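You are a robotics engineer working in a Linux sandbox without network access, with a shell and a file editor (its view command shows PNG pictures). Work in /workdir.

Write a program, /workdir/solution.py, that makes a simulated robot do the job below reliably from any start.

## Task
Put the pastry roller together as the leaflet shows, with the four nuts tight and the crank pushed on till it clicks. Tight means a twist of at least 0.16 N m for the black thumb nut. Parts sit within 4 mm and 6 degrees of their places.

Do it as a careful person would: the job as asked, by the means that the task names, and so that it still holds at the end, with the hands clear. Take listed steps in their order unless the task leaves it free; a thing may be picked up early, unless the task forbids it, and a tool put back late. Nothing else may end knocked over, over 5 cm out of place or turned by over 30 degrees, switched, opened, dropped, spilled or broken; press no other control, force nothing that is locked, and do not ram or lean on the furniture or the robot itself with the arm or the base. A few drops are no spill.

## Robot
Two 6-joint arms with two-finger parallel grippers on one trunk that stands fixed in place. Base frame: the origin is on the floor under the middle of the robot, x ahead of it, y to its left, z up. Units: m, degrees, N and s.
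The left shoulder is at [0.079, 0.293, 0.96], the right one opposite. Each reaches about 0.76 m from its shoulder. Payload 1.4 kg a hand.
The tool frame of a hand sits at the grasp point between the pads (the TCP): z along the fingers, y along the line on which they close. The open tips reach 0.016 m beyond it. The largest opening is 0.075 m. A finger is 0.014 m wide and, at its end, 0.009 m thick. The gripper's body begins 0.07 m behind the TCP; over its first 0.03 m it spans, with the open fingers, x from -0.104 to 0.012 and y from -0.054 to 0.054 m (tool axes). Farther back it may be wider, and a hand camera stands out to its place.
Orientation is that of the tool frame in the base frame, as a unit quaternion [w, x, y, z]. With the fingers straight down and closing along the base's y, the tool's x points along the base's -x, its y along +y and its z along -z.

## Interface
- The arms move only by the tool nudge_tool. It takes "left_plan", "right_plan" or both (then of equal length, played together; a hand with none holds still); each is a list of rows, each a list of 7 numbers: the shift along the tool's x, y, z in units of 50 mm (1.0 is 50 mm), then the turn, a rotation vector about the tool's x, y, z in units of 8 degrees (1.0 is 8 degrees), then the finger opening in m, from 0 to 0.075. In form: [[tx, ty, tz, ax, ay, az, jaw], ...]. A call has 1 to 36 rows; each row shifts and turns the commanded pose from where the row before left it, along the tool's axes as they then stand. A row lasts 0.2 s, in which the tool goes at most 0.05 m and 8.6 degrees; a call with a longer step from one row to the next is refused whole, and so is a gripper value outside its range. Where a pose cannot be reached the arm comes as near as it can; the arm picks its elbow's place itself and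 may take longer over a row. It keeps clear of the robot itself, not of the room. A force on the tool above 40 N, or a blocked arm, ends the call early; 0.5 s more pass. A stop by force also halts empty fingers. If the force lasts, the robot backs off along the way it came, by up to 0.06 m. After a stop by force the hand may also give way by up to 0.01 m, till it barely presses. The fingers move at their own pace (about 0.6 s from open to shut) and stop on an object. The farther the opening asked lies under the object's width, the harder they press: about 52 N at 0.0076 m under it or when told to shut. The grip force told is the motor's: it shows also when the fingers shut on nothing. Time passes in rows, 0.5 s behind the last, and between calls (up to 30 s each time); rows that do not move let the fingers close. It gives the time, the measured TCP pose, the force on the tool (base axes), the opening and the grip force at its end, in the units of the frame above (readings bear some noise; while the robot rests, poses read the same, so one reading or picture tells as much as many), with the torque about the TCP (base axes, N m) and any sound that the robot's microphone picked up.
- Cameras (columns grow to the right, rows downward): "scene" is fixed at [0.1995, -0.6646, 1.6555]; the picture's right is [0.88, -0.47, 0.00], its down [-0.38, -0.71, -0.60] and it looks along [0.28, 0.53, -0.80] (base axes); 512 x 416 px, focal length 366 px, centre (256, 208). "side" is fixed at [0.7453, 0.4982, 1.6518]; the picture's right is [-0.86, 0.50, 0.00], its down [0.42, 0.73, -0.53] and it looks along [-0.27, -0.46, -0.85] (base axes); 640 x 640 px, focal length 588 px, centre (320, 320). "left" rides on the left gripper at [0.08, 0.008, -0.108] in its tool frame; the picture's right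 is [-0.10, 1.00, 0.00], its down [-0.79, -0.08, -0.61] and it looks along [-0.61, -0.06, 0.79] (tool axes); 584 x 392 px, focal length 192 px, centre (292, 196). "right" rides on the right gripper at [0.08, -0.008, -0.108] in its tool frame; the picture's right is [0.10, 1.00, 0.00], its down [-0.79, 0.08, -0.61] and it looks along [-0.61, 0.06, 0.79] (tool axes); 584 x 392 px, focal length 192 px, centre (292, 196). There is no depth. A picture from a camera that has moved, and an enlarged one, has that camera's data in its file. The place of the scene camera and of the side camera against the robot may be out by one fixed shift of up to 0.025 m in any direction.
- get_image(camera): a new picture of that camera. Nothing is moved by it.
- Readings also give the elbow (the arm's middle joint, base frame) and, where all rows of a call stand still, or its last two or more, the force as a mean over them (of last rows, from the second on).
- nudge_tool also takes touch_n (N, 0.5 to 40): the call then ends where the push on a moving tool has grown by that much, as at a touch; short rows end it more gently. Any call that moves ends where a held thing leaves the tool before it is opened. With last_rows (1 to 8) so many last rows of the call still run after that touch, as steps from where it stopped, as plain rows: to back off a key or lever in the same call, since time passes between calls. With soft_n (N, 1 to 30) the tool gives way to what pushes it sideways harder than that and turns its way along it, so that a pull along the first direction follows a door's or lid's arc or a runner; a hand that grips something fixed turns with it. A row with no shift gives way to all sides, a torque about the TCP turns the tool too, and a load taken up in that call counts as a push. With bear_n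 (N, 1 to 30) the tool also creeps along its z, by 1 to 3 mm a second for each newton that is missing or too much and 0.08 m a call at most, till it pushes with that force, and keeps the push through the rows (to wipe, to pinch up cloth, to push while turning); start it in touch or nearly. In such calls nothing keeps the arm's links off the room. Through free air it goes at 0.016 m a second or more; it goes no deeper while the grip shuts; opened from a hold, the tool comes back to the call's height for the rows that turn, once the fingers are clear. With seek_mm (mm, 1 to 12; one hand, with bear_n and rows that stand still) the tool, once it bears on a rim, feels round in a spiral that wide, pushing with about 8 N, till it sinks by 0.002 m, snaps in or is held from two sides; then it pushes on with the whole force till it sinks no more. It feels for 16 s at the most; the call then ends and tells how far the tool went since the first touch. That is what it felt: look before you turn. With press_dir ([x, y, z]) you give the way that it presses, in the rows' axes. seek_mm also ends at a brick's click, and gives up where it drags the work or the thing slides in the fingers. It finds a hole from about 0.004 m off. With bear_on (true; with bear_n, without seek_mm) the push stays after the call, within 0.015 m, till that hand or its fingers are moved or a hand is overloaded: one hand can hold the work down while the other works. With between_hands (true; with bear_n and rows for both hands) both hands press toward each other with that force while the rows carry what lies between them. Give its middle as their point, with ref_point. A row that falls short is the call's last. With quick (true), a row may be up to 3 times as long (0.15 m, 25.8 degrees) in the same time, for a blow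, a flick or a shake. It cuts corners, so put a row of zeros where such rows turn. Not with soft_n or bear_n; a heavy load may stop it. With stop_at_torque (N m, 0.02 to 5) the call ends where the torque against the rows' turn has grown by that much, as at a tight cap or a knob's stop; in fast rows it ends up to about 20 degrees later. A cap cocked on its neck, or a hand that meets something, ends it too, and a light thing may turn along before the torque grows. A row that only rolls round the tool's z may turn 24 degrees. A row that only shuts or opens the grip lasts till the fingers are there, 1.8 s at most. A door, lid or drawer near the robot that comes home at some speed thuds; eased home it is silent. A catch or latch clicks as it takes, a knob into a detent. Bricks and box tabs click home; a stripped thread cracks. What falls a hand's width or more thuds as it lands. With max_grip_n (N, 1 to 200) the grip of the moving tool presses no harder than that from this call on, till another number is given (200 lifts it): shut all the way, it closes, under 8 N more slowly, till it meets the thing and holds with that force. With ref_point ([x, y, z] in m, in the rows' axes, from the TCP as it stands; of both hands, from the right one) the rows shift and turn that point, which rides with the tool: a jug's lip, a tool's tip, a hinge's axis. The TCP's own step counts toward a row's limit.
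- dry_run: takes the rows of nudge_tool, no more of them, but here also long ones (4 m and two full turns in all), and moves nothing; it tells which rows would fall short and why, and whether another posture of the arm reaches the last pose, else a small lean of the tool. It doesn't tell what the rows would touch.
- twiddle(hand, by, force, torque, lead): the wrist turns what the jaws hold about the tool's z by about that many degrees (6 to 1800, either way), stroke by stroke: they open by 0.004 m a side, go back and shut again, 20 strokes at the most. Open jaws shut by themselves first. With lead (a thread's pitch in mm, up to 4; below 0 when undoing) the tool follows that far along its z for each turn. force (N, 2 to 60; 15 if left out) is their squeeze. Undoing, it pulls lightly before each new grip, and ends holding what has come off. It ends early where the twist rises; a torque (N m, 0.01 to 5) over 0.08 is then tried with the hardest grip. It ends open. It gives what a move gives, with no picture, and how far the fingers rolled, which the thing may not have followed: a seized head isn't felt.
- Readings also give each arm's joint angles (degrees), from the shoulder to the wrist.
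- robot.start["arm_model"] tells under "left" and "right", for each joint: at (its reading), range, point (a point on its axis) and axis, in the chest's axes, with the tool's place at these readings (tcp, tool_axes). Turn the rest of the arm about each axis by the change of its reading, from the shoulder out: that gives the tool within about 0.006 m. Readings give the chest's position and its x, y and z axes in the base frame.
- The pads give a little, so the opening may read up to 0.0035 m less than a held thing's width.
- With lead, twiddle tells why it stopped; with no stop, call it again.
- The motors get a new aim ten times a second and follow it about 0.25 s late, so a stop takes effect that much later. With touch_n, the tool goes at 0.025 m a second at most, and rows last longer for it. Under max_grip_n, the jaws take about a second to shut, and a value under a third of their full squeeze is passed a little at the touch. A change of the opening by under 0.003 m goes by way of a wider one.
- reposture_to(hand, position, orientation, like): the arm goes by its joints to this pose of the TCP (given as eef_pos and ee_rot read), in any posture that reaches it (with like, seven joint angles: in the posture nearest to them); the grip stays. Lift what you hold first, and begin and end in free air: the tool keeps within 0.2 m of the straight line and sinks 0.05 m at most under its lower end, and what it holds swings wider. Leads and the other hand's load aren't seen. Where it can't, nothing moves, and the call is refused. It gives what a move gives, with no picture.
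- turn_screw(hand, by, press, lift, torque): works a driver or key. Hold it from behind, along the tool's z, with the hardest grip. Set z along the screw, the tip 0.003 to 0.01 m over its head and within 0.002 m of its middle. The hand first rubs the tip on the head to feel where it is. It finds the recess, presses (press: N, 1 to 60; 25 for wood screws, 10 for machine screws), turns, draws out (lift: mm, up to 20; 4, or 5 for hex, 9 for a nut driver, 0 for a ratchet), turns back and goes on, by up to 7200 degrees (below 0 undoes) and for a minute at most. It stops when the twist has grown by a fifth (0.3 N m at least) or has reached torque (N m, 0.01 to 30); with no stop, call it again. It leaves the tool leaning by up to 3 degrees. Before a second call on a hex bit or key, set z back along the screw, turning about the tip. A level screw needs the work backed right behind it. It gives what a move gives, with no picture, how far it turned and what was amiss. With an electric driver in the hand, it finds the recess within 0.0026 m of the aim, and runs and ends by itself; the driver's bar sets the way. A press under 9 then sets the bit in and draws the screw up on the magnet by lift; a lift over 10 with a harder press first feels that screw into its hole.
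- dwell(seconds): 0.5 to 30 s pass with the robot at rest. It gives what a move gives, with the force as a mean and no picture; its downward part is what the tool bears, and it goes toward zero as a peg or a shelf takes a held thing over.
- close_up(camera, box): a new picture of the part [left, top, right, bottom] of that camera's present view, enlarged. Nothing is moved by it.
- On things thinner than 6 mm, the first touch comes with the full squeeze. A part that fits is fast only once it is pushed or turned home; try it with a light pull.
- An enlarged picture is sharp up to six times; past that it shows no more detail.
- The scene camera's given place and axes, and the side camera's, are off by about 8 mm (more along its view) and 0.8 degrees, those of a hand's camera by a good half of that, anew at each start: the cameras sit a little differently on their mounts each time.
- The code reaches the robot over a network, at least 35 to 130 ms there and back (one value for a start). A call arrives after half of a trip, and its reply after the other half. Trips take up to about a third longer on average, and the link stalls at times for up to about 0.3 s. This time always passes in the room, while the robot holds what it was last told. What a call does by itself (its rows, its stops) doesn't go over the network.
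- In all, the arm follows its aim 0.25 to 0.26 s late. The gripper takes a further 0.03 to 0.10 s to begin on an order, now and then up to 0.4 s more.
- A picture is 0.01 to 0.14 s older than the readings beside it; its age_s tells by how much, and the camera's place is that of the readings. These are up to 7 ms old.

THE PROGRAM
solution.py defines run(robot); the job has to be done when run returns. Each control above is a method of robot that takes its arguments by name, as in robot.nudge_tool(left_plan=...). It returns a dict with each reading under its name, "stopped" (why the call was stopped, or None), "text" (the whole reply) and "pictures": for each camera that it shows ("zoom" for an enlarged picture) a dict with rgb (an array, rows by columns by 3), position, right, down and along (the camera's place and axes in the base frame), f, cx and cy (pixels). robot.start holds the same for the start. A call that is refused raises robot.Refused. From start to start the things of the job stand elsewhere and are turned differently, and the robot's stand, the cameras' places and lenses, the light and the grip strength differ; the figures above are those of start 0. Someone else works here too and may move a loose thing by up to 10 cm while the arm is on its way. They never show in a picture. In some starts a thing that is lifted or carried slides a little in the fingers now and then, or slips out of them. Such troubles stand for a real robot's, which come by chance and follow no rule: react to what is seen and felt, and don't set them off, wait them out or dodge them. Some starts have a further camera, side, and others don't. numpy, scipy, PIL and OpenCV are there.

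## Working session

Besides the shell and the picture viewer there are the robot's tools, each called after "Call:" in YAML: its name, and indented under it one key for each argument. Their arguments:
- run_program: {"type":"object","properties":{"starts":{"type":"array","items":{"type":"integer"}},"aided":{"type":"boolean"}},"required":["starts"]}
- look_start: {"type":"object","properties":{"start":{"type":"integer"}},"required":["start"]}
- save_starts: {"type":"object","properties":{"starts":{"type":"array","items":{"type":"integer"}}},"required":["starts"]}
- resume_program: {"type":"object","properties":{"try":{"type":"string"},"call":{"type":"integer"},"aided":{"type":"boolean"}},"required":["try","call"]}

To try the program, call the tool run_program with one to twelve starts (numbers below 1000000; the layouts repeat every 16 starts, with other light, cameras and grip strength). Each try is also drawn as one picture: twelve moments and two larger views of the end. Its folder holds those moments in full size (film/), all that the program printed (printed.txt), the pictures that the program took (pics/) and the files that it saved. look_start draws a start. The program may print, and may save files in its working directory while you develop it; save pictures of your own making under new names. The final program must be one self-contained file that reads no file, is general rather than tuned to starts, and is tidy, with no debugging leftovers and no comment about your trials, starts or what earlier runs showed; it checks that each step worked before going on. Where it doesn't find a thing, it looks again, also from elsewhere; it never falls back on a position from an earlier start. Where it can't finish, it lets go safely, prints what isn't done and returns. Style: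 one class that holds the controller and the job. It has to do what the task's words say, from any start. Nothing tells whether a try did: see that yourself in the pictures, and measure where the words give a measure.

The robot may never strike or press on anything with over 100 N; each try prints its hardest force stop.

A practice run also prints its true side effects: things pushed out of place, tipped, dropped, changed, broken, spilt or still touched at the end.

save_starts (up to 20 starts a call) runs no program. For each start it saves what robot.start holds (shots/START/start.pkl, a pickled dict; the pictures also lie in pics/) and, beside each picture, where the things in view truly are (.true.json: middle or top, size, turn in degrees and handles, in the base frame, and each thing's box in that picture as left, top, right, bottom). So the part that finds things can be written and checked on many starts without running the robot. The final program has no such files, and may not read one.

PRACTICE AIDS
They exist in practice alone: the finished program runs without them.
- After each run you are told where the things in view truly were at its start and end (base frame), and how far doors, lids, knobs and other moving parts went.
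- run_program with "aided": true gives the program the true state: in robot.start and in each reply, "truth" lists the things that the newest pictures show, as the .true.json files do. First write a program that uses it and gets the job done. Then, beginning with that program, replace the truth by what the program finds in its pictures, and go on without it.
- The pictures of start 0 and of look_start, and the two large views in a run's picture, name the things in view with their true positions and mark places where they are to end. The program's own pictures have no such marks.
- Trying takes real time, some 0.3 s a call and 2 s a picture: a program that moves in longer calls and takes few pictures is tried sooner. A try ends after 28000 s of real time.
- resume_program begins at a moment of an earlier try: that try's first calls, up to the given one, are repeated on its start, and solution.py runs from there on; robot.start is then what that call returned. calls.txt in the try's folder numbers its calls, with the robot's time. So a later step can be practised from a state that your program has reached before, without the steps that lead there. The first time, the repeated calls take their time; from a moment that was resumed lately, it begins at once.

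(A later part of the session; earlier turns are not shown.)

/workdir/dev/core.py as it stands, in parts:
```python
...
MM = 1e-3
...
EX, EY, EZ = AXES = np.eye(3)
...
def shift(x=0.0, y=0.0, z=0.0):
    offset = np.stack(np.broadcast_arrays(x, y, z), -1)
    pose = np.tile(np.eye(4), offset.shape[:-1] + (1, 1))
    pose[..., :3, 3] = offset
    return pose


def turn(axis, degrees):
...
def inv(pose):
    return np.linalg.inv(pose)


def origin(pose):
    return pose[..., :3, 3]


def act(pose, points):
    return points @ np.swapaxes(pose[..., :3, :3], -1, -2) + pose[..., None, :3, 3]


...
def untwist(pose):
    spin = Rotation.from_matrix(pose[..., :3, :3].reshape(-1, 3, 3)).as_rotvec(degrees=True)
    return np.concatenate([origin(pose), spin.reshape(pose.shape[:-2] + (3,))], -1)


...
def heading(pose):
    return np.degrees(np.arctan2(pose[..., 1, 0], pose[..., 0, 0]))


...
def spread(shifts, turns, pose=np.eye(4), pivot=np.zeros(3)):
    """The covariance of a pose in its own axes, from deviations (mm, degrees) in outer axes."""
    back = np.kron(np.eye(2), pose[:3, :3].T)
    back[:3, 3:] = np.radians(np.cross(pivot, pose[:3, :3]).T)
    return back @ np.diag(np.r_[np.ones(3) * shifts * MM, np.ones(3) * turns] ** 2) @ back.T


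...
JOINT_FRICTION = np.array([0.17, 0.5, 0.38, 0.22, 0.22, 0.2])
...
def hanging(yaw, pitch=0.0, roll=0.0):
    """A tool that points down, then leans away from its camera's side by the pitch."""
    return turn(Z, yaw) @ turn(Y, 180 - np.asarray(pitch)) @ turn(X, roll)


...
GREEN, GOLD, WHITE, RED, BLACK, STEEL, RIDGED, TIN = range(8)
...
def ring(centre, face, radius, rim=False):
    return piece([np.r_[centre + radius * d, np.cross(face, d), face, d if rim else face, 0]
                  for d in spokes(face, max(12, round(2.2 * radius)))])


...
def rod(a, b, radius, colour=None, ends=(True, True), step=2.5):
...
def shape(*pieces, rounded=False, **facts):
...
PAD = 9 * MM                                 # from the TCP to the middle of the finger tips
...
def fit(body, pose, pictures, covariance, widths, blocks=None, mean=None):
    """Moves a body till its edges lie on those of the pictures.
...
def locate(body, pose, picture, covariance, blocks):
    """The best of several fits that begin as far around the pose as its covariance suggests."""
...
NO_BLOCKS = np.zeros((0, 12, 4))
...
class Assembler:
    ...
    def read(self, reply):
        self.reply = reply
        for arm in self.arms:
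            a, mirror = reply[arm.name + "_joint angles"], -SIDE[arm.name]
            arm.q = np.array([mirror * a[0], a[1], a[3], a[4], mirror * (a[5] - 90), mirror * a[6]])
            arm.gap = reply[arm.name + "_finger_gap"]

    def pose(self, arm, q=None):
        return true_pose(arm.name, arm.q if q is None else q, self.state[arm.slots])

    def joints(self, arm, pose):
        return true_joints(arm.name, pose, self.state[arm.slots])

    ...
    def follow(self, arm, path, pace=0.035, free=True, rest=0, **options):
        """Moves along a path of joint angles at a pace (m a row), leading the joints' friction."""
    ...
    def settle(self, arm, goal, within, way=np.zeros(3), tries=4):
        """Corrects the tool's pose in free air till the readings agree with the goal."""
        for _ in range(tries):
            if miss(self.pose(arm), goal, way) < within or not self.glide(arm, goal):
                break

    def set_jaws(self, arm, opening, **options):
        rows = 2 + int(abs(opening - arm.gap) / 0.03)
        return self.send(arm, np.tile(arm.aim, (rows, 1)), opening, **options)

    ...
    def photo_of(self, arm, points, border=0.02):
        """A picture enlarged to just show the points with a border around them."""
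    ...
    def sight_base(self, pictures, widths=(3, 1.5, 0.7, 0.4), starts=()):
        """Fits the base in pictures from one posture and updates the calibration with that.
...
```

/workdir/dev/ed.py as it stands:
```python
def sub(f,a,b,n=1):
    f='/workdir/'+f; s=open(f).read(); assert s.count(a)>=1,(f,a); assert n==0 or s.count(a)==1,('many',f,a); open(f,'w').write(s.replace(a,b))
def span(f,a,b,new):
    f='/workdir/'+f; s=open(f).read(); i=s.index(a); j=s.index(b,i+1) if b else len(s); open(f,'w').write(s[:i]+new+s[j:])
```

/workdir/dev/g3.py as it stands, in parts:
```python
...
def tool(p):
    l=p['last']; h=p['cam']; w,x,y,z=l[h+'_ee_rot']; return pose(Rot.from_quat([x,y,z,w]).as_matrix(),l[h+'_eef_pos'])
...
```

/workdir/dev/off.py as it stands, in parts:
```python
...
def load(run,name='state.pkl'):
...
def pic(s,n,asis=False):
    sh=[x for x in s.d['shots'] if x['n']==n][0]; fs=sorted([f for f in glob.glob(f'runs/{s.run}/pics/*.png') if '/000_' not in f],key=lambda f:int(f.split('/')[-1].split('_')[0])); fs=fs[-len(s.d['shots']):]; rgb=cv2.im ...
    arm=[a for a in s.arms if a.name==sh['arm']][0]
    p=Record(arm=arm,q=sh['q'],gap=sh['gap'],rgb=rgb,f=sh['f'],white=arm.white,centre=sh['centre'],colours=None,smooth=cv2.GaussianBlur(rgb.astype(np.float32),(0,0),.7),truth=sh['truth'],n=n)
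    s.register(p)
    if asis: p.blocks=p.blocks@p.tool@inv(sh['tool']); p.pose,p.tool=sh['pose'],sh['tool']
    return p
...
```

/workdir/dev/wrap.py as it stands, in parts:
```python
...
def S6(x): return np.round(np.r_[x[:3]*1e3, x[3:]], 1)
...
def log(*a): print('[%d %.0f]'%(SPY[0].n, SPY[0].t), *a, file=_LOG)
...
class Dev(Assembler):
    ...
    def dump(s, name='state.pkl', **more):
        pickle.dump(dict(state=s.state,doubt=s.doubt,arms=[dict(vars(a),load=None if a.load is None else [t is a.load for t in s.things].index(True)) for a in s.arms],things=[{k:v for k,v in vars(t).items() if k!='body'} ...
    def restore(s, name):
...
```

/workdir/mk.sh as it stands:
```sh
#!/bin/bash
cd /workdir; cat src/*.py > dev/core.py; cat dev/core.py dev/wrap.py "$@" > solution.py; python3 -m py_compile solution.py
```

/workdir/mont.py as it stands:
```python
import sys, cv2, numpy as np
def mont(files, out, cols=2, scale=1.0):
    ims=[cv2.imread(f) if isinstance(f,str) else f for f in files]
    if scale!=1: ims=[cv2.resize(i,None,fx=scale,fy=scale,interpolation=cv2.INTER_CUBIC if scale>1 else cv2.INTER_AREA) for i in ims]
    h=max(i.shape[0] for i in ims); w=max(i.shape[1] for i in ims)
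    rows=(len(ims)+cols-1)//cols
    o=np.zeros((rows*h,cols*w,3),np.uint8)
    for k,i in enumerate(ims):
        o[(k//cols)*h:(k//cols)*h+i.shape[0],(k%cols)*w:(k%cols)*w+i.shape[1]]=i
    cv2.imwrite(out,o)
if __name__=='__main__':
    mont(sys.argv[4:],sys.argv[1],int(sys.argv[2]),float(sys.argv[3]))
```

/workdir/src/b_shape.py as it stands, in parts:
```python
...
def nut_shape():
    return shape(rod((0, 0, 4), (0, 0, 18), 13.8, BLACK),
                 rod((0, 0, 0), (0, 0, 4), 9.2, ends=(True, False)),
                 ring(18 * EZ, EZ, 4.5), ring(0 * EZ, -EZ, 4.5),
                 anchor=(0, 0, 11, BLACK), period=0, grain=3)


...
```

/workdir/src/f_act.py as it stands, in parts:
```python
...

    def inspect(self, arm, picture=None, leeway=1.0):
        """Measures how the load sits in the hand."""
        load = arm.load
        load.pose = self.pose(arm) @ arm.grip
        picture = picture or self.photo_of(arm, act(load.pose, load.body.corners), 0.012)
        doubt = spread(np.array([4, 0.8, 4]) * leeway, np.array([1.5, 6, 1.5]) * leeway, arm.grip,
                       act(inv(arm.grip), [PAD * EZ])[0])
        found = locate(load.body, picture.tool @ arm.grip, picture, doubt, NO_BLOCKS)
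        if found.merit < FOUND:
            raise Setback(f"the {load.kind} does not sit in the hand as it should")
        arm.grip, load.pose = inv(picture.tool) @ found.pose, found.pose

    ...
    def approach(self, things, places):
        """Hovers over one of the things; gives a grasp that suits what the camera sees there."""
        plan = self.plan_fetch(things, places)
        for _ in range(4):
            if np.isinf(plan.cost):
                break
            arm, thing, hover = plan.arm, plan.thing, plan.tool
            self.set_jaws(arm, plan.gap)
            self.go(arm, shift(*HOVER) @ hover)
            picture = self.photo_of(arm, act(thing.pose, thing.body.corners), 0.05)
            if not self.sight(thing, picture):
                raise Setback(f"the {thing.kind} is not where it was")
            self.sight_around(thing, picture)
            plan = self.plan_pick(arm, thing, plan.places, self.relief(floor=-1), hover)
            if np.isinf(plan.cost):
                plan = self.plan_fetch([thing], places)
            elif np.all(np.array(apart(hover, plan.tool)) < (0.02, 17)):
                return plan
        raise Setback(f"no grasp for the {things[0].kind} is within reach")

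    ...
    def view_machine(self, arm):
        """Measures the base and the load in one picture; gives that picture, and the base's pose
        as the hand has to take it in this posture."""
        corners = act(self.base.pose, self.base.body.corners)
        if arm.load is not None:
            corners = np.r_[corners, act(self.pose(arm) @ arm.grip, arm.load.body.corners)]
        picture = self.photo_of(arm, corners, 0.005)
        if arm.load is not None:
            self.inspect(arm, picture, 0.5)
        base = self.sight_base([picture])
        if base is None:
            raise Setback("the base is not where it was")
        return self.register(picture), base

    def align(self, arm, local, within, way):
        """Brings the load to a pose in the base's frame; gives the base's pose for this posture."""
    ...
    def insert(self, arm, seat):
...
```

View /workdir/v/a.png

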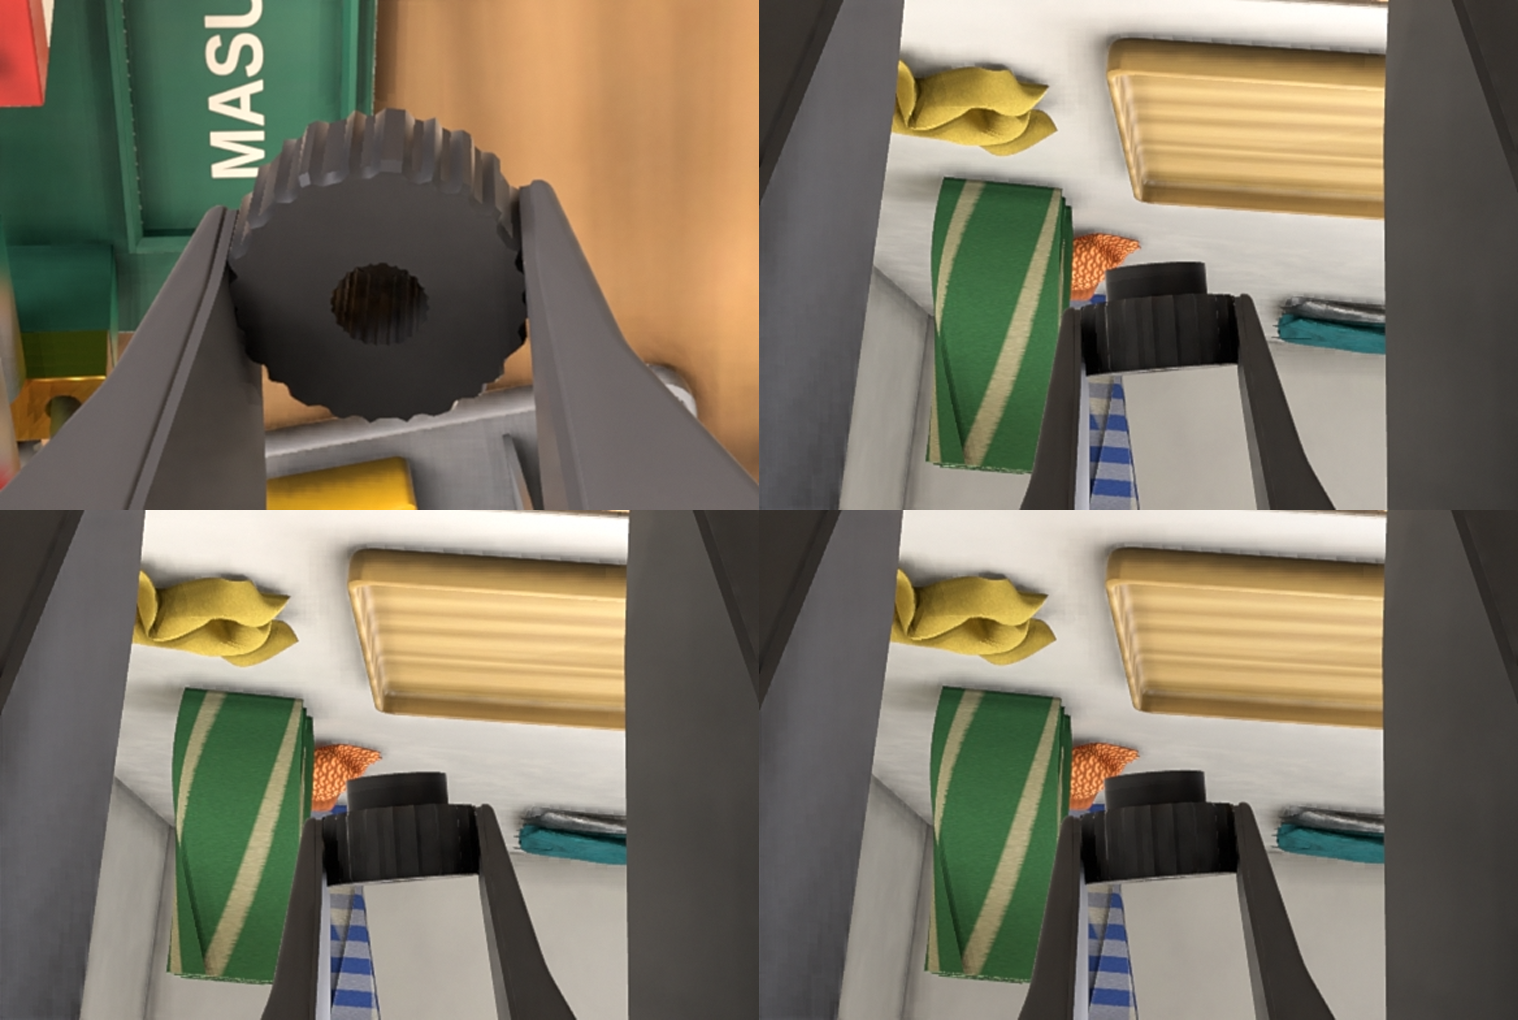

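```bash
cd /workdir && export OMP_NUM_THREADS=1 && cat > dev/n1.py <<'EOF'
from off import *
s=load('023_start28','nut.pkl'); s2=load('026_start28'); 
arm=s.arms[0]
ps=[pic(s,n) for n in (301,303,308,311)]+[pic(s2,3)]
g0=inv(shift(z=.023)@hanging(0))
def nut(r,rt,h,zt=18):
    return shape(rod((0,0,6),(0,0,zt),r,BLACK,step=2), rod((0,0,0),(0,0,6),8.5,ends=(True,False)),ring(18*EZ,EZ,h),ring(0*EZ,-EZ,h))
for r,h in ((13.8,4.5),(13.5,4.5),(13.5,4.3),(13.2,4.3),(13.3,4.4)):
    b=nut(r,r,h); out=[]
    for p in ps:
        f=locate(b,p.tool@g0,p,spread(np.array([4,.8,8]),np.array([1.5,3,1.5]),g0,act(inv(g0),[PAD*EZ])[0]),NO_BLOCKS)
        x=untwist(inv(p.tool)@f.pose@inv(g0)); o=origin(inv(p.tool)@f.pose); out.append('%5.1f %5.1f %4.1f %.2f|'%(o[0]*1e3,o[2]*1e3,x[4],f.score))
    print(r,h,*out)
for h in (4.3,4.4,4.5,4.6):
    b=shape(ring(18*EZ,EZ,h),ring(18*EZ,EZ,h),ring(18*EZ,EZ,h)); b.planes=NO_BLOCKS; p=ps[0]
    f=fit(b,p.tool@shift(.0015)@g0,[p],spread(np.array([4,.8,28]),np.array([.5,.5,.5]),g0),(1.5,.7,.3,.15)); print(h,origin(inv(p.tool)@f.pose)*1e3,f.score)
EOF
python3 dev/n1.py
```

```text
13.8 4.5  -0.7  27.6  0.7 0.74|  -1.9  29.5  0.2 0.73|  -1.8  29.6  0.6 0.75|  -1.7  29.5  0.8 0.75|  -0.1  26.6 -0.2 0.68|
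13.5 4.5   0.5  25.5  0.4 0.75|  -0.7  27.4 -0.1 0.72|  -0.5  27.4  0.3 0.74|  -0.6  27.6  0.4 0.74|   0.8  25.2 -0.4 0.69|
13.5 4.3   0.6  25.5  0.3 0.75|  -0.6  27.3 -0.2 0.73|  -0.5  27.2  0.2 0.75|  -0.5  27.4  0.4 0.75|   0.8  25.1 -0.6 0.70|
13.2 4.3   1.6  23.7 -0.0 0.74|   1.0  24.9  0.1 0.72|   0.9  25.0 -0.1 0.71|   0.7  25.4  0.1 0.73|   2.3  23.0 -0.3 0.71|
13.3 4.4   1.2  24.4  0.1 0.75|   0.5  25.7  0.2 0.72|   0.4  25.7 -0.0 0.71|   0.3  26.1  0.2 0.72|   1.8  23.8 -0.2 0.71|
4.3 [ 1.59  0.1  23.67] 0.6143911579331167
4.4 [ 0.19 -0.17 25.81] 0.6194208510239405
4.5 [-1.15 -0.45 27.88] 0.6141678223830824
4.6 [-2.82 -0.75 30.47] 0.607033216272638
```

```bash
cd /workdir && export OMP_NUM_THREADS=1 && cat > /tmp/e.py <<'EOF'
import sys; sys.path.insert(0,'/workdir/dev')
from ed import *
sub('src/b_shape.py','''rod((0, 0, 4), (0, 0, 18), 13.8, BLACK),
                 rod((0, 0, 0), (0, 0, 4), 9.2, ends=(True, False)),
                 ring(18 * EZ, EZ, 4.5), ring(0 * EZ, -EZ, 4.5),''','''rod((0, 0, 6), (0, 0, 18), 13.2, BLACK, step=2),
                 rod((0, 0, 0), (0, 0, 6), 8.5, ends=(True, False)),
                 ring(18 * EZ, EZ, 4.3), ring(0 * EZ, -EZ, 4.3),''')
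sub('src/f_act.py','''    def inspect(self, arm, picture=None, leeway=1.0):''','''    def inspect(self, arm, leeway=1.0):''')
sub('src/f_act.py','''picture = picture or self.photo_of(''','''picture = self.photo_of(''')
span('src/f_act.py','''        """Measures the base and the load in one''','''        base = self.sight_base([picture])''','''        """Measures the load and the base; gives a picture, and the base's pose as the hand has to
        take it in this posture."""
        if arm.load is not None:
            self.inspect(arm, 0.5)
        picture = self.photo_of(arm, act(self.base.pose, self.base.body.corners), 0.005)
''')
EOF
python3 /tmp/e.py; cat > dev/r8.py <<'EOF'
def run(robot):
    a=Dev(robot); d=a.restore('/workdir/runs/023_start28/nut.pkl'); a.read(robot.start); local=d['local']
    arm=[x for x in a.arms if x.load is not None][0]
    arm.grip=shift(.004,0,-.008)@arm.grip
    try:
        a.inspect(arm); log('grip',origin(arm.grip)*1e3)
        _,base=a.view_machine(arm)
        z=lambda: 'at '+str(S6(untwist(inv(local)@inv(base)@a.pose(arm)@arm.grip)))+' F %s T %s gap %.1f q6 %.0f'%(a.reply[arm.name+'_mean force'] if arm.name+'_mean force' in a.reply else '',a.reply[arm.name+'_torque'],arm.gap*1e3,arm.q[5])
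        T=lambda h,ang: base@shift(z=h)@local@turn(Z,ang)@inv(arm.grip)
        hi,lo=10,-220
        def arc(h0,h1,a0,a1,**k):
            n=2+int(abs(a1-a0)/2); path=a.joints(arm,T(np.linspace(h0,h1,n),np.linspace(a0,a1,n)))
            r=a.follow(arm,path,k.pop('pace',.02),free=False,rest=2,**k); log('cmd %.1f %.0f'%(h1*1e3,a1),z(),r)
        shot=lambda: a.robot.close_up(camera='side',box=[260,200,366,306])
        base=a.align(arm,shift(z=.018)@local@turn(Z,hi),.8*MM,EZ); log(z())
        for x,y in ((.018,.012),(.012,.008),(.008,.004),(.004,0),(0,-.003)): arc(x,y,hi,hi,pace=.005)
        shot()
        for x,y in zip(np.linspace(hi,lo,5),np.linspace(hi,lo,5)[1:]): arc(-.003,-.003,x,y)
        shot()
        for x,y in ((-.003,.008),(.008,.014),(.014,.02)): arc(x,y,lo,lo,pace=.005)
        shot()
    except Exception: print(traceback.format_exc()[-600:])
EOF
./mk.sh dev/r8.py
```

```text
(no output)
```

Call:
resume_program:
  try: "023_start28"
  call: 311

```text
start 28: the program ran to its end; ended at 540 s after 23 calls; force stops 0; side effects: pr nut3 is still touched; picture: runs/027_start28/film.png
truly, at the start (base frame, m): pastry roller base middle [0.314, -0.067, 0.812], turned 80.0 degrees; riser block middle [0.341, 0.169, 0.764], turned 53.0 degrees; riser block middle [0.235, 0.353, 0.764], turned -105.0 degrees; lower bearing middle [0.34, 0.235, 0.754], turned -90.0 degrees; lower bearing middle [0.206, 0.097, 0.75], turned -121.0 degrees; middle bearing middle [0.246, 0.163, 0.764], turned 73.0 degrees; middle bearing middle [0.308, 0.493, 0.76], turned -109.0 degrees; bearing cap middle [0.454, 0.384, 0.754], turned -89.0 degrees; bearing cap middle [0.541, -0.02, 0.75], turned 15.0 degrees; long drive roller middle [0.236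, -0.367, 0.767], turned 180.0 degrees; short top roller middle [0.311, -0.358, 0.767], turned 180.0 degrees; feed table middle [0.508, -0.275, 0.789], turned 3.0 degrees; flour pan middle [0.39, -0.305, 0.757], turned -90.0 degrees; black thumb nut middle [0.435, 0.337, 0.753], turned -102.0 degrees; black thumb nut middle [0.282, 0.292, 0.753], turned -168.0 degrees; black thumb nut middle [0.224, 0.423, 0.749], turned 77.0 degrees
truly, at the end (base frame, m): pastry roller base middle [0.314, -0.067, 0.812], turned 80.0 degrees; riser block middle [0.325, 0.001, 0.776], turned 80.0 degrees; riser block middle [0.302, -0.137, 0.776], turned -100.0 degrees; lower bearing middle [0.326, 0.001, 0.806], turned -99.0 degrees; lower bearing middle [0.301, -0.136, 0.806], turned -100.0 degrees; middle bearing middle [0.286, 0.203, 0.764], turned 86.0 degrees; middle bearing middle [0.326, 0.002, 0.836], turned -100.0 degrees; bearing cap middle [0.326, 0.001, 0.866], turned -100.0 degrees; bearing cap middle [0.302, -0.136, 0.864], turned 80.0 degrees; long drive roller middle [0.314, -0.067, 0.816], turned -10.0 degrees; short top roller middle [0.314, -0.073, 0.855], turned -6.0 degrees; feed table middle [0.508, -0.275, 0.789], turned 3.0 degrees; flour pan middle [0.39, -0.305, 0.757], turned -90.0 degrees; black thumb nut middle [0.435, 0.337, 0.753], turned -102.0 degrees; black thumb nut middle [0.282, 0.292, 0.753], turned -168.0 degrees; black thumb nut middle [0.224, 0.423, 0.749], turned 77.0 degrees
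```

```bash
cd /workdir && cut -c1-200 runs/027_start28/log.txt; cat runs/027_start28/printed.txt; f=$(ls runs/027_start28/pics/*zoom.png | sort -V | tail -3); python3 mont.py v/a.png 3 .7 $f
```

```text
[1 513] inspect nut pic 1 merit 0.74 score 0.74 share 1.00 gap 26.6 moved [ 1.6  0.7 -0.5 -0.   1.1  0. ] 
[1 513] grip [ 1.73 -0.23 23.76]
[2 513] inspect nut pic 2 merit 0.76 score 0.76 share 1.00 gap 26.6 moved [ 0.1  0.1 -0.2 -0.   0.1  0. ] 
[3 513] base left pic 3 score 0.44 share 0.56 innov [-0.9 -0.6  1.5 -0.1  0.2 -0.1] -> [312.33 -61.07 739.35  80.89] 
[4 513] inspect nut pic 4 merit 0.76 score 0.76 share 1.00 gap 26.6 moved [ 0.1  0.  -0.1  0.   0.2  0. ] 
[5 513] base left pic 5 score 0.44 share 0.57 innov [-0.8 -0.4  1.3 -0.1  0.2 -0.1] -> [312.34 -61.09 739.36  80.87] 
[6 515]   settle 1 [ 4.4  2.3 -6.4 -0.2  2.  10.2] -> [ 0.2  0.6  0.7 -0.4  0.3 -0.2]
[7 515] inspect nut pic 7 merit 0.73 score 0.73 share 1.00 gap 26.6 moved [-0.   0.   0.1 -0.   0.3  0. ] 
[8 515] base left pic 8 score 0.51 share 0.45 innov [-0.   0.2 -0.6  0.1 -0.1  0.2] -> [312.36 -61.19 739.34  80.93] 
[8 515] at [ 0.2  0.5 18.6  0.5  0.6  9.9] F  T [0.02, 0.0, 0.01] gap 26.6 q6 -105
[9 517] cmd 12.0 10 at [-0.2 -0.2 13.6  0.1  0.6 10.1] F [0.14, -0.06, 0.33] T [0.03, 0.07, 0.0] gap 26.6 q6 -105 True
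[10 518] cmd 8.0 10 at [-0.1 -0.  10.9  0.1  0.6 10.1] F [-0.15, 0.24, 2.51] T [0.04, 0.02, 0.0] gap 26.6 q6 -105 True
[11 519] cmd 4.0 10 at [-0.3 -0.4 10.9  0.   0.7 10.1] F [0.05, 0.48, 4.06] T [0.06, 0.05, 0.01] gap 26.6 q6 -105 True
[12 520] cmd 0.0 10 at [-0.2 -0.2 10.2 -0.   0.8 10.1] F [0.98, 0.65, 7.68] T [0.06, 0.03, 0.04] gap 26.6 q6 -105 True
[13 522] cmd -3.0 10 at [-1.5  0.6  9.4 -0.   1.1 10. ] F [1.22, -0.36, 8.23] T [0.33, 0.22, -0.04] gap 26.6 q6 -105 True
[15 525] cmd -3.0 -48 at [ -0.9   0.5   8.4  -0.6   1.4 -47.2] F [-1.58, 1.38, 4.96] T [0.22, 0.0, 0.0] gap 26.6 q6 -50 True
[16 528] cmd -3.0 -105 at [  -2.1   -0.7    8.4   -1.7    1.3 -104.4] F [1.34, -1.11, 6.47] T [-0.09, 0.16, -0.01] gap 26.6 q6 2 True
[17 532] cmd -3.0 -162 at [  -3.4    0.2    8.2   -2.9    0.9 -162.1] F [1.29, -1.13, 4.41] T [0.01, 0.31, 0.02] gap 26.5 q6 54 True
[18 535] cmd -3.0 -220 at [ -1.9  -0.5   7.5   1.2   1.2 140. ] F [-1.42, -1.23, 6.06] T [0.09, 0.01, 0.03] gap 26.5 q6 111 True
[20 537] cmd 8.0 -220 at [ -1.   -0.    8.3   1.2   1.  139.8] F [-1.0, 0.56, -4.33] T [0.02, -0.06, 0.01] gap 26.5 q6 111 True
[21 538] cmd 14.0 -220 at [ -0.8  -0.2   9.    1.2   0.2 139.8] F [-0.03, 0.96, -7.23] T [-0.02, -0.09, 0.0] gap 26.5 q6 111 True
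[22 540] cmd 20.0 -220 at [ -0.6   0.5   9.3   1.2  -0.1 139.6] F [0.45, 0.6, -10.81] T [0.0, -0.1, -0.03] gap 26.5 q6 112 True
```

View /workdir/v/a.png

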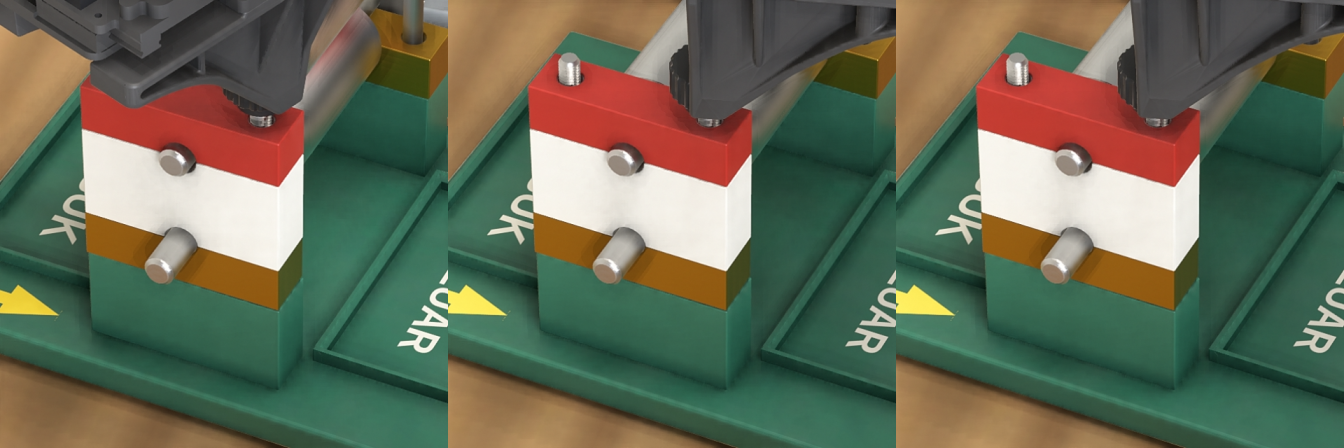

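```bash
cd /workdir && export OMP_NUM_THREADS=1 && cat > dev/r8.py <<'EOF'
def run(robot):
    a=Dev(robot); d=a.restore('/workdir/runs/023_start28/nut.pkl'); a.read(robot.start); local=d['local']
    arm=[x for x in a.arms if x.load is not None][0]
    arm.grip=shift(.004,0,-.008)@arm.grip
    try:
        a.inspect(arm); log('grip',origin(arm.grip)*1e3)
        _,base=a.view_machine(arm)
        z=lambda: 'at '+str(S6(untwist(inv(local)@inv(base)@a.pose(arm)@arm.grip)))+' F %s T %s gap %.1f q6 %.1f'%(a.reply[arm.name+'_mean force'] if arm.name+'_mean force' in a.reply else '',a.reply[arm.name+'_torque'],arm.gap*1e3,arm.q[5])
        T=lambda h,ang: base@shift(z=h)@local@turn(Z,ang)@inv(arm.grip)
        hi,lo=10,-220
        def arc(h0,h1,a0,a1,**k):
            n=2+int(abs(a1-a0)/2); path=a.joints(arm,T(np.linspace(h0,h1,n),np.linspace(a0,a1,n)))
            r=a.follow(arm,path,k.pop('pace',.02),free=k.pop('free',False),rest=2,**k); log('cmd %.1f %.0f'%(h1*1e3,a1),z(),r); return r
        shot=lambda: a.robot.close_up(camera='side',box=[260,200,366,306])
        base=a.align(arm,shift(z=.018)@local@turn(Z,hi),.8*MM,EZ); log(z())
        arc(.018,0,hi,hi,pace=.005); arc(0,0,hi,lo); arc(0,.008,lo,lo)
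        nut=arm.load; h=.008
        for k in range(14):
            a.set_jaws(arm,.04); arm.load=None; arm.aim=arm.q+JOINT_FRICTION*arm.way
            a.follow(arm,np.r_[[arm.q],a.joints(arm,T(h,np.linspace(lo,hi,100)))],.03); a.settle(arm,T(h,hi),.001,tries=1)
            _,b=a.view_machine(arm); p=a.photo_of(arm,act(b@shift(z=h)@local,nut.body.corners),.012)
            f=locate(nut.body,b@shift(z=h)@local,p,spread(np.array([.3,.3,3]),.5),NO_BLOCKS); h=origin(inv(b@local)@f.pose)[2]; log('HEIGHT %.1f merit %.2f'%(h*1e3,f.merit))
            base=b; a.settle(arm,T(h,hi),.001,tries=2); a.set_jaws(arm,0); log('shut',z())
            if not arc(h,h,hi,lo,stop_at_torque=.2): break
        shot(); a.dump('tight.pkl',base=base,local=local,h=h)
        ang=heading(inv(base@local)@a.pose(arm)@arm.grip); ang=ang-360*(ang>hi+20)
        for k in range(20):
            if ang-4<lo or not arc(h,h,ang,ang-4): break
            ang-=4
        shot()
    except Exception: print(traceback.format_exc()[-600:])
EOF
./mk.sh dev/r8.py
```

```text
(no output)
```

Call:
resume_program:
  try: "023_start28"
  call: 311

```text
start 28: the program ran to its end; ended at 774 s after 137 calls; force stops 0; side effects: pr nut3 is still touched; picture: runs/028_start28/film.png
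truly, at the start (base frame, m): pastry roller base middle [0.314, -0.067, 0.812], turned 80.0 degrees; riser block middle [0.341, 0.169, 0.764], turned 53.0 degrees; riser block middle [0.235, 0.353, 0.764], turned -105.0 degrees; lower bearing middle [0.34, 0.235, 0.754], turned -90.0 degrees; lower bearing middle [0.206, 0.097, 0.75], turned -121.0 degrees; middle bearing middle [0.246, 0.163, 0.764], turned 73.0 degrees; middle bearing middle [0.308, 0.493, 0.76], turned -109.0 degrees; bearing cap middle [0.454, 0.384, 0.754], turned -89.0 degrees; bearing cap middle [0.541, -0.02, 0.75], turned 15.0 degrees; long drive roller middle [0.236, -0.367, 0.767], turned 180.0 degrees; short top roller middle [0.311, -0.358, 0.767], turned 180.0 degrees; feed table middle [0.508, -0.275, 0.789], turned 3.0 degrees; flour pan middle [0.39, -0.305, 0.757], turned -90.0 degrees; black thumb nut middle [0.435, 0.337, 0.753], turned -102.0 degrees; black thumb nut middle [0.282, 0.292, 0.753], turned -168.0 degrees; black thumb nut middle [0.224, 0.423, 0.749], turned 77.0 degrees
truly, at the end (base frame, m): pastry roller base middle [0.314, -0.067, 0.812], turned 80.0 degrees; riser block middle [0.325, 0.001, 0.776], turned 80.0 degrees; riser block middle [0.302, -0.137, 0.776], turned -100.0 degrees; lower bearing middle [0.326, 0.001, 0.806], turned -99.0 degrees; lower bearing middle [0.301, -0.136, 0.806], turned -100.0 degrees; middle bearing middle [0.286, 0.203, 0.764], turned 86.0 degrees; middle bearing middle [0.326, 0.002, 0.836], turned -100.0 degrees; bearing cap middle [0.326, 0.001, 0.866], turned -100.0 degrees; bearing cap middle [0.302, -0.136, 0.864], turned 80.0 degrees; long drive roller middle [0.314, -0.067, 0.816], turned -10.0 degrees; short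 top roller middle [0.314, -0.073, 0.855], turned -6.0 degrees; feed table middle [0.508, -0.275, 0.789], turned 3.0 degrees; flour pan middle [0.39, -0.305, 0.757], turned -90.0 degrees; black thumb nut middle [0.435, 0.337, 0.753], turned -102.0 degrees; black thumb nut middle [0.282, 0.292, 0.753], turned -168.0 degrees; black thumb nut middle [0.224, 0.423, 0.749], turned 77.0 degrees
```

```bash
cd /workdir && grep -v "inspect\|base left\|settle" runs/028_start28/log.txt | cut -c1-180; cat runs/028_start28/printed.txt
```

```text
[1 513] grip [ 1.72 -0.23 23.77]
[16 521] at [-0.4  1.  18.3  0.3  0.1  9.9] F  T [0.0, -0.02, -0.04] gap 26.6 q6 -105.0
[17 523] cmd 0.0 10 at [-1.7  0.5 10.2 -0.1  0.5  9.9] F [1.43, -0.48, 7.98] T [0.27, 0.16, -0.03] gap 26.6 q6 -105.1 True
[19 532] cmd 0.0 -220 at [ -1.8  -1.5   8.6   0.4   1.1 140.3] F [0.55, -1.47, 3.62] T [0.21, 0.2, 0.03] gap 26.6 q6 110.4 True
[20 534] cmd 8.0 -220 at [ -1.8  -1.4   9.6   0.4   1.1 140. ] F [0.72, 0.0, -4.05] T [0.03, -0.08, 0.06] gap 26.6 q6 110.7 True
[26 545] HEIGHT 8.1 merit 0.62
[27 547] shut at [ 0.2  0.3  7.4 -0.   0.1 10. ] F [1.81, -0.95, 0.25] T [0.01, 0.13, -0.05] gap 26.3 q6 -105.2
[29 556] cmd 8.1 -220 at [ -2.1   0.9   5.8   0.7  -0.5 139.8] F [0.56, -2.21, 0.18] T [0.11, -0.01, 0.01] gap 26.2 q6 111.0 True
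[35 567] HEIGHT 7.2 merit 0.60
[38 571] shut at [ 1.1  0.1  5.6  0.1 -0.3 10. ] F [0.06, 0.99, 0.57] T [-0.01, -0.01, 0.01] gap 26.5 q6 -105.2
[40 585] cmd 7.2 -220 at [ -1.9   0.4   5.    0.4   0.1 139.5] F [1.64, -3.0, -0.38] T [0.29, -0.04, 0.01] gap 26.2 q6 111.2 True
[46 596] HEIGHT 6.4 merit 0.62
[49 599] shut at [-1.5  0.2  5.3 -0.1  0.3 10. ] F [0.36, -0.06, 1.64] T [0.09, 0.06, -0.04] gap 26.5 q6 -105.3
[51 610] cmd 6.4 -220 at [ -1.9  -1.1   4.1   0.3   0.1 140.4] F [0.38, -0.94, 1.1] T [-0.16, -0.1, 0.01] gap 26.5 q6 110.5 True
[57 621] HEIGHT 5.4 merit 0.63
[60 625] shut at [ 1.2  0.6  4.2  0.  -0.1  9.9] F [1.17, -1.81, -0.03] T [0.13, 0.16, -0.03] gap 26.3 q6 -105.1
[62 634] cmd 5.4 -220 at [ -2.4   1.8   2.9   1.   -0.4 139.8] F [1.31, -3.65, 0.04] T [0.38, 0.25, 0.03] gap 26.1 q6 111.0 True
[68 645] HEIGHT 4.8 merit 0.63
[71 649] shut at [ 0.2  0.2  3.6  0.1  0.1 10.1] F [-0.05, -0.46, 0.63] T [0.0, 0.0, 0.01] gap 26.2 q6 -105.2
[73 658] cmd 4.8 -220 at [ -2.1   0.6   2.6   0.8  -0.4 139.9] F [0.73, -2.63, -0.39] T [0.05, 0.05, 0.06] gap 25.9 q6 111.0 True
[79 669] HEIGHT 4.0 merit 0.65
[82 673] shut at [ 0.2  0.5  3.5  0.3 -0.2 10.1] F [-0.36, 0.32, -0.13] T [-0.05, -0.04, -0.04] gap 26.6 q6 -105.3
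[84 682] cmd 4.0 -220 at [ -2.2   0.4   3.1   0.8  -0.5 140. ] F [1.49, -2.94, 0.58] T [0.4, 0.16, 0.05] gap 26.6 q6 111.0 True
[90 693] HEIGHT 3.2 merit 0.63
[93 697] shut at [-0.8 -0.8  4.9 -0.2  0.  10.1] F [0.87, -0.12, 0.07] T [0.0, 0.03, 0.01] gap 26.3 q6 -105.4
[95 706] cmd 3.2 -220 at [ -2.4  -1.    3.4   0.6   0.5 140. ] F [2.51, -3.54, 0.19] T [0.48, 0.26, 0.0] gap 26.3 q6 110.8 True
[101 717] HEIGHT 2.3 merit 0.66
[104 721] shut at [-0.6  0.4  0.9 -0.1 -0.1 10.3] F [1.5, -0.44, 0.19] T [0.0, 0.08, -0.02] gap 26.0 q6 -105.8
[106 731] cmd 2.3 -220 at [ -2.3  -0.3  -0.6   0.3   0.2 140.3] F [0.62, -0.94, 0.21] T [-0.17, 0.0, 0.03] gap 26.0 q6 110.3 True
[112 742] HEIGHT 1.5 merit 0.65
[114 745] shut at [-0.2  0.2  0.7 -0.  -0.   9.9] F [-0.97, 0.29, 0.06] T [-0.01, -0.02, 0.03] gap 26.8 q6 -105.2
[115 748]    STOPPED nudge_tool stopped in row 14 (left hand): the torque grew by the amount asked; the commanded pose is now the measured one
[115 748] cmd 1.5 -220 at [ -1.9  -0.7  -0.    0.3   0.2 -67.7] F  T [-0.28, -0.01, -0.17] gap 26.8 q6 -31.3 False
[117 750] cmd 1.5 -72 at [ -1.9  -0.2  -0.7   0.5   0.2 -69.3] F [-1.1, 1.18, 0.26] T [-0.12, -0.1, 0.27] gap 26.8 q6 -29.9 True
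[118 751] cmd 1.5 -76 at [ -2.1   0.3  -0.6   0.4   0.3 -72.7] F [-0.66, 1.27, -0.2] T [0.16, 0.09, 0.29] gap 26.8 q6 -26.9 True
[119 752] cmd 1.5 -80 at [ -2.    0.2  -0.8   0.3   0.3 -76.4] F [-0.43, 0.75, 0.45] T [0.12, 0.08, 0.22] gap 26.8 q6 -23.6 True
[120 754] cmd 1.5 -84 at [ -2.1  -0.   -0.8   0.5   0.5 -78.4] F [-0.8, 0.55, -0.07] T [0.13, -0.12, 0.59] gap 26.3 q6 -21.7 True
[121 755] cmd 1.5 -88 at [ -2.4  -0.2  -0.6   0.4   0.5 -82.6] F [-1.25, 1.88, 0.1] T [-0.15, 0.04, 0.57] gap 26.3 q6 -18.0 True
[122 756] cmd 1.5 -92 at [ -2.1   0.3  -0.5   0.5   0.5 -87.8] F [-0.77, 1.73, -0.33] T [-0.02, -0.05, 0.42] gap 26.2 q6 -13.4 True
[123 758] cmd 1.5 -96 at [ -1.9   1.2  -1.2   0.6   0.7 -92.3] F [-1.13, 1.76, -0.19] T [-0.05, 0.02, 0.32] gap 26.5 q6 -9.4 True
[124 759] cmd 1.5 -100 at [ -1.6   1.2  -0.8   0.6   0.7 -95.3] F [-0.83, 1.16, -0.18] T [-0.05, 0.03, 0.53] gap 25.8 q6 -6.7 True
[125 760] cmd 1.5 -104 at [ -1.9   1.3  -1.2   0.7   0.8 -97.8] F [-1.06, 0.94, 0.07] T [0.09, -0.11, 0.71] gap 26.0 q6 -4.5 True
[126 761] cmd 1.5 -108 at [  -2.5    0.9   -0.2    0.2    0.6 -100.8] F [1.71, -1.7, 1.25] T [0.12, -0.16, 0.9] gap 26.2 q6 -1.9 True
[127 763] cmd 1.5 -112 at [  -2.3    1.1   -0.3    0.1    0.7 -105.5] F [1.61, -2.13, 1.05] T [0.09, -0.09, 0.76] gap 26.4 q6 2.3 True
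[128 764] cmd 1.5 -116 at [  -2.1    0.6   -0.9    0.2    0.7 -110.3] F [1.7, -1.4, 0.88] T [-0.02, 0.06, 0.59] gap 26.5 q6 6.6 True
[129 765] cmd 1.5 -120 at [  -2.3    0.9   -0.7    0.1    0.8 -115.5] F [1.95, -2.13, 1.26] T [0.01, -0.01, 0.54] gap 26.4 q6 11.2 True
[130 766] cmd 1.5 -124 at [  -2.5    0.4   -0.5    0.2    0.7 -120. ] F [1.72, -1.65, 1.07] T [0.05, -0.08, 0.36] gap 26.1 q6 15.2 True
[131 768] cmd 1.5 -128 at [  -1.7    0.7   -0.5    0.4    0.7 -123.9] F [2.04, -2.13, 1.18] T [0.12, -0.04, 0.37] gap 25.9 q6 18.7 True
[132 769] cmd 1.5 -132 at [  -1.9    0.8   -0.4   -0.3    0.8 -126.6] F [1.96, -1.96, 1.39] T [0.01, 0.06, 0.6] gap 26.3 q6 21.2 True
[133 770] cmd 1.5 -136 at [  -2.6    0.9   -0.7   -0.6    0.9 -129.2] F [1.3, -1.73, 1.02] T [-0.01, -0.29, 0.81] gap 26.0 q6 23.5 True
[134 772] cmd 1.5 -140 at [  -2.7    0.7   -0.9   -0.8    0.8 -133.4] F [1.29, -1.73, 0.62] T [-0.03, 0.17, 0.8] gap 26.5 q6 27.3 True
[135 773] cmd 1.5 -144 at [  -3.4    0.6   -0.6   -0.5    1.  -138.1] F [1.11, -1.76, 0.86] T [0.03, -0.09, 0.67] gap 26.6 q6 31.5 True
[136 774] cmd 1.5 -148 at [  -2.1    0.3   -0.7   -0.3    0.7 -142.6] F [1.72, -1.61, 1.39] T [-0.03, -0.13, 0.56] gap 26.6 q6 35.6 True
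```

```bash
cd /workdir && export OMP_NUM_THREADS=1 && cat > dev/r8.py <<'EOF'
def run(robot):
    a=Dev(robot); d=a.restore('/workdir/runs/023_start28/nut.pkl'); a.read(robot.start); local=d['local']
    arm=[x for x in a.arms if x.load is not None][0]
    arm.grip=shift(.004,0,-.008)@arm.grip
    try:
        a.inspect(arm); log('grip',origin(arm.grip)*1e3)
        _,base=a.view_machine(arm)
        at=lambda: S6(untwist(inv(local)@inv(base)@a.pose(arm)@arm.grip))
        off=np.zeros(2)
        T=lambda h,ang: base@shift(off[0],off[1],h)@local@turn(Z,ang)@inv(arm.grip)
        def arc(h0,h1,a0,a1,**k):
            n=2+int(abs(a1-a0)/2); path=a.joints(arm,T(np.linspace(h0,h1,n),np.linspace(a0,a1,n)))
            a.follow(arm,path,k.pop('pace',.02),free=k.pop('free',False),rest=2,**k); return at()[:3]
        for ox,oy,hi in ((0,0,0),(0,0,-90),(2,0,0),(-2,0,-40),(0,2,-80),(0,-2,0),(3,0,0),(-3,0,0),(0,3,0),(0,-3,0)):
            off=np.array([ox,oy])*MM
            base=a.align(arm,shift(*off,.018)@local@turn(Z,hi),.7*MM,EZ); s0=at()[:3]
            r=[arc(.018,0,hi,hi,pace=.005)]; done=0
            for more in (20,40,70):
                r.append(arc(0,0,hi-done,hi-done-more)); done+=more; up=arc(0,.018,hi-done,hi-done); r.append(up[2])
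                if up[2]<13: break
                arc(.018,0,hi-done,hi-done,pace=.005)
            if up[2]<13: arc(.018,.018,hi-done,hi+15)
            else: arc(0,.018,hi-done,hi-done)
            log('TRY',ox,oy,'from',s0,'turned',done,*r,'end',at()[2]); arm.aim=arm.q
    except Exception: print(traceback.format_exc()[-600:])
EOF
./mk.sh dev/r8.py
```

```text
(no output)
```

Call:
resume_program:
  try: "023_start28"
  call: 311

```text
start 28: the program ran to its end; ended at 750 s after 196 calls; force stops 0; side effects: pr nut3 is still touched; picture: runs/029_start28/film.png
truly, at the start (base frame, m): pastry roller base middle [0.314, -0.067, 0.812], turned 80.0 degrees; riser block middle [0.341, 0.169, 0.764], turned 53.0 degrees; riser block middle [0.235, 0.353, 0.764], turned -105.0 degrees; lower bearing middle [0.34, 0.235, 0.754], turned -90.0 degrees; lower bearing middle [0.206, 0.097, 0.75], turned -121.0 degrees; middle bearing middle [0.246, 0.163, 0.764], turned 73.0 degrees; middle bearing middle [0.308, 0.493, 0.76], turned -109.0 degrees; bearing cap middle [0.454, 0.384, 0.754], turned -89.0 degrees; bearing cap middle [0.541, -0.02, 0.75], turned 15.0 degrees; long drive roller middle [0.236, -0.367, 0.767], turned 180.0 degrees; short top roller middle [0.311, -0.358, 0.767], turned 180.0 degrees; feed table middle [0.508, -0.275, 0.789], turned 3.0 degrees; flour pan middle [0.39, -0.305, 0.757], turned -90.0 degrees; black thumb nut middle [0.435, 0.337, 0.753], turned -102.0 degrees; black thumb nut middle [0.282, 0.292, 0.753], turned -168.0 degrees; black thumb nut middle [0.224, 0.423, 0.749], turned 77.0 degrees
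truly, at the end (base frame, m): pastry roller base middle [0.314, -0.067, 0.812], turned 80.0 degrees; riser block middle [0.326, 0.001, 0.776], turned 80.0 degrees; riser block middle [0.302, -0.137, 0.776], turned -100.0 degrees; lower bearing middle [0.326, 0.001, 0.806], turned -100.0 degrees; lower bearing middle [0.301, -0.136, 0.806], turned -100.0 degrees; middle bearing middle [0.286, 0.203, 0.764], turned 86.0 degrees; middle bearing middle [0.326, 0.002, 0.836], turned -100.0 degrees; bearing cap middle [0.326, 0.001, 0.866], turned -100.0 degrees; bearing cap middle [0.302, -0.137, 0.864], turned 80.0 degrees; long drive roller middle [0.314, -0.067, 0.816], turned -10.0 degrees; short top roller middle [0.314, -0.073, 0.855], turned -6.0 degrees; feed table middle [0.508, -0.275, 0.789], turned 3.0 degrees; flour pan middle [0.39, -0.305, 0.757], turned -90.0 degrees; black thumb nut middle [0.435, 0.337, 0.753], turned -102.0 degrees; black thumb nut middle [0.282, 0.292, 0.753], turned -168.0 degrees; black thumb nut middle [0.224, 0.423, 0.749], turned 77.0 degrees
```

```bash
cd /workdir; grep -v "inspect\|base left\|settle" runs/029_start28/log.txt | cut -c1-220; cat runs/029_start28/printed.txt
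```

```text
[1 513] grip [ 1.73 -0.23 23.76]
[22 529] TRY 0 0 from [-0.7  0.2 18.1] turned 20 [-1.5 -0.1  9.8] [-0.9  0.3  8.9] 10.9 end 18.3
[36 545] TRY 0 0 from [-0.6 -0.6 17.6] turned 20 [0.6 1.1 8.1] [1.5 0.3 8.1] 10.1 end 15.9
[53 576] TRY 2 0 from [ 2.1 -0.8 18.6] turned 130 [ 1.4 -2.  10.4] [-0.5 -1.2  9.5] 20.9 [-0.5 -1.4  9.4] 23.2 [-0.3  0.4  8.7] 10.0 end 18.8
[81 613] TRY -2 0 from [-2.2  0.1 19.3] turned 130 [-3.4 -1.6 12.3] [-4.  -0.1 12.1] 22.5 [-2.2  1.8 11.4] 25.6 [-1.4  0.  10.9] 12.3 end 19.4
[97 629] TRY 0 2 from [-0.1  1.2 18.4] turned 20 [ 0.2  0.5 10.1] [0.2 1.1 9.7] 11.7 end 18.4
[122 661] TRY 0 -2 from [ 0.5 -2.6 17.9] turned 130 [ 0.5 -1.5 10.4] [-1.1 -1.6 10.8] 18.6 [-1.9 -1.2 10.3] 21.0 [-0.1 -1.9 10.2] 23.7 end 21.1
[137 685] TRY 3 0 from [ 3.1 -0.9 17.8] turned 60 [ 2.2  1.1 10.7] [ 0.9 -0.5 10.3] 19.1 [-0.2  0.2  9.7] 11.3 end 12.3
[164 708] TRY -3 0 from [-3.   1.2 17.5] turned 20 [-2.2  1.6  9. ] [-1.8  2.3  8.5] 10.6 end 16.3
[174 719] TRY 0 3 from [-0.7  2.9 18. ] turned 20 [-1.5  0.5 10.1] [-1.9  1.7  9.1] 11.1 end 16.2
[196 750] TRY 0 -3 from [ 0.6 -3.3 16.9] turned 130 [ 0.5 -3.6 10.4] [-1.4 -3.  10.2] 19.5 [-2.1 -1.8  9.6] 19.2 [ 1.1 -0.7  8.6] 10.3 end 15.8
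```

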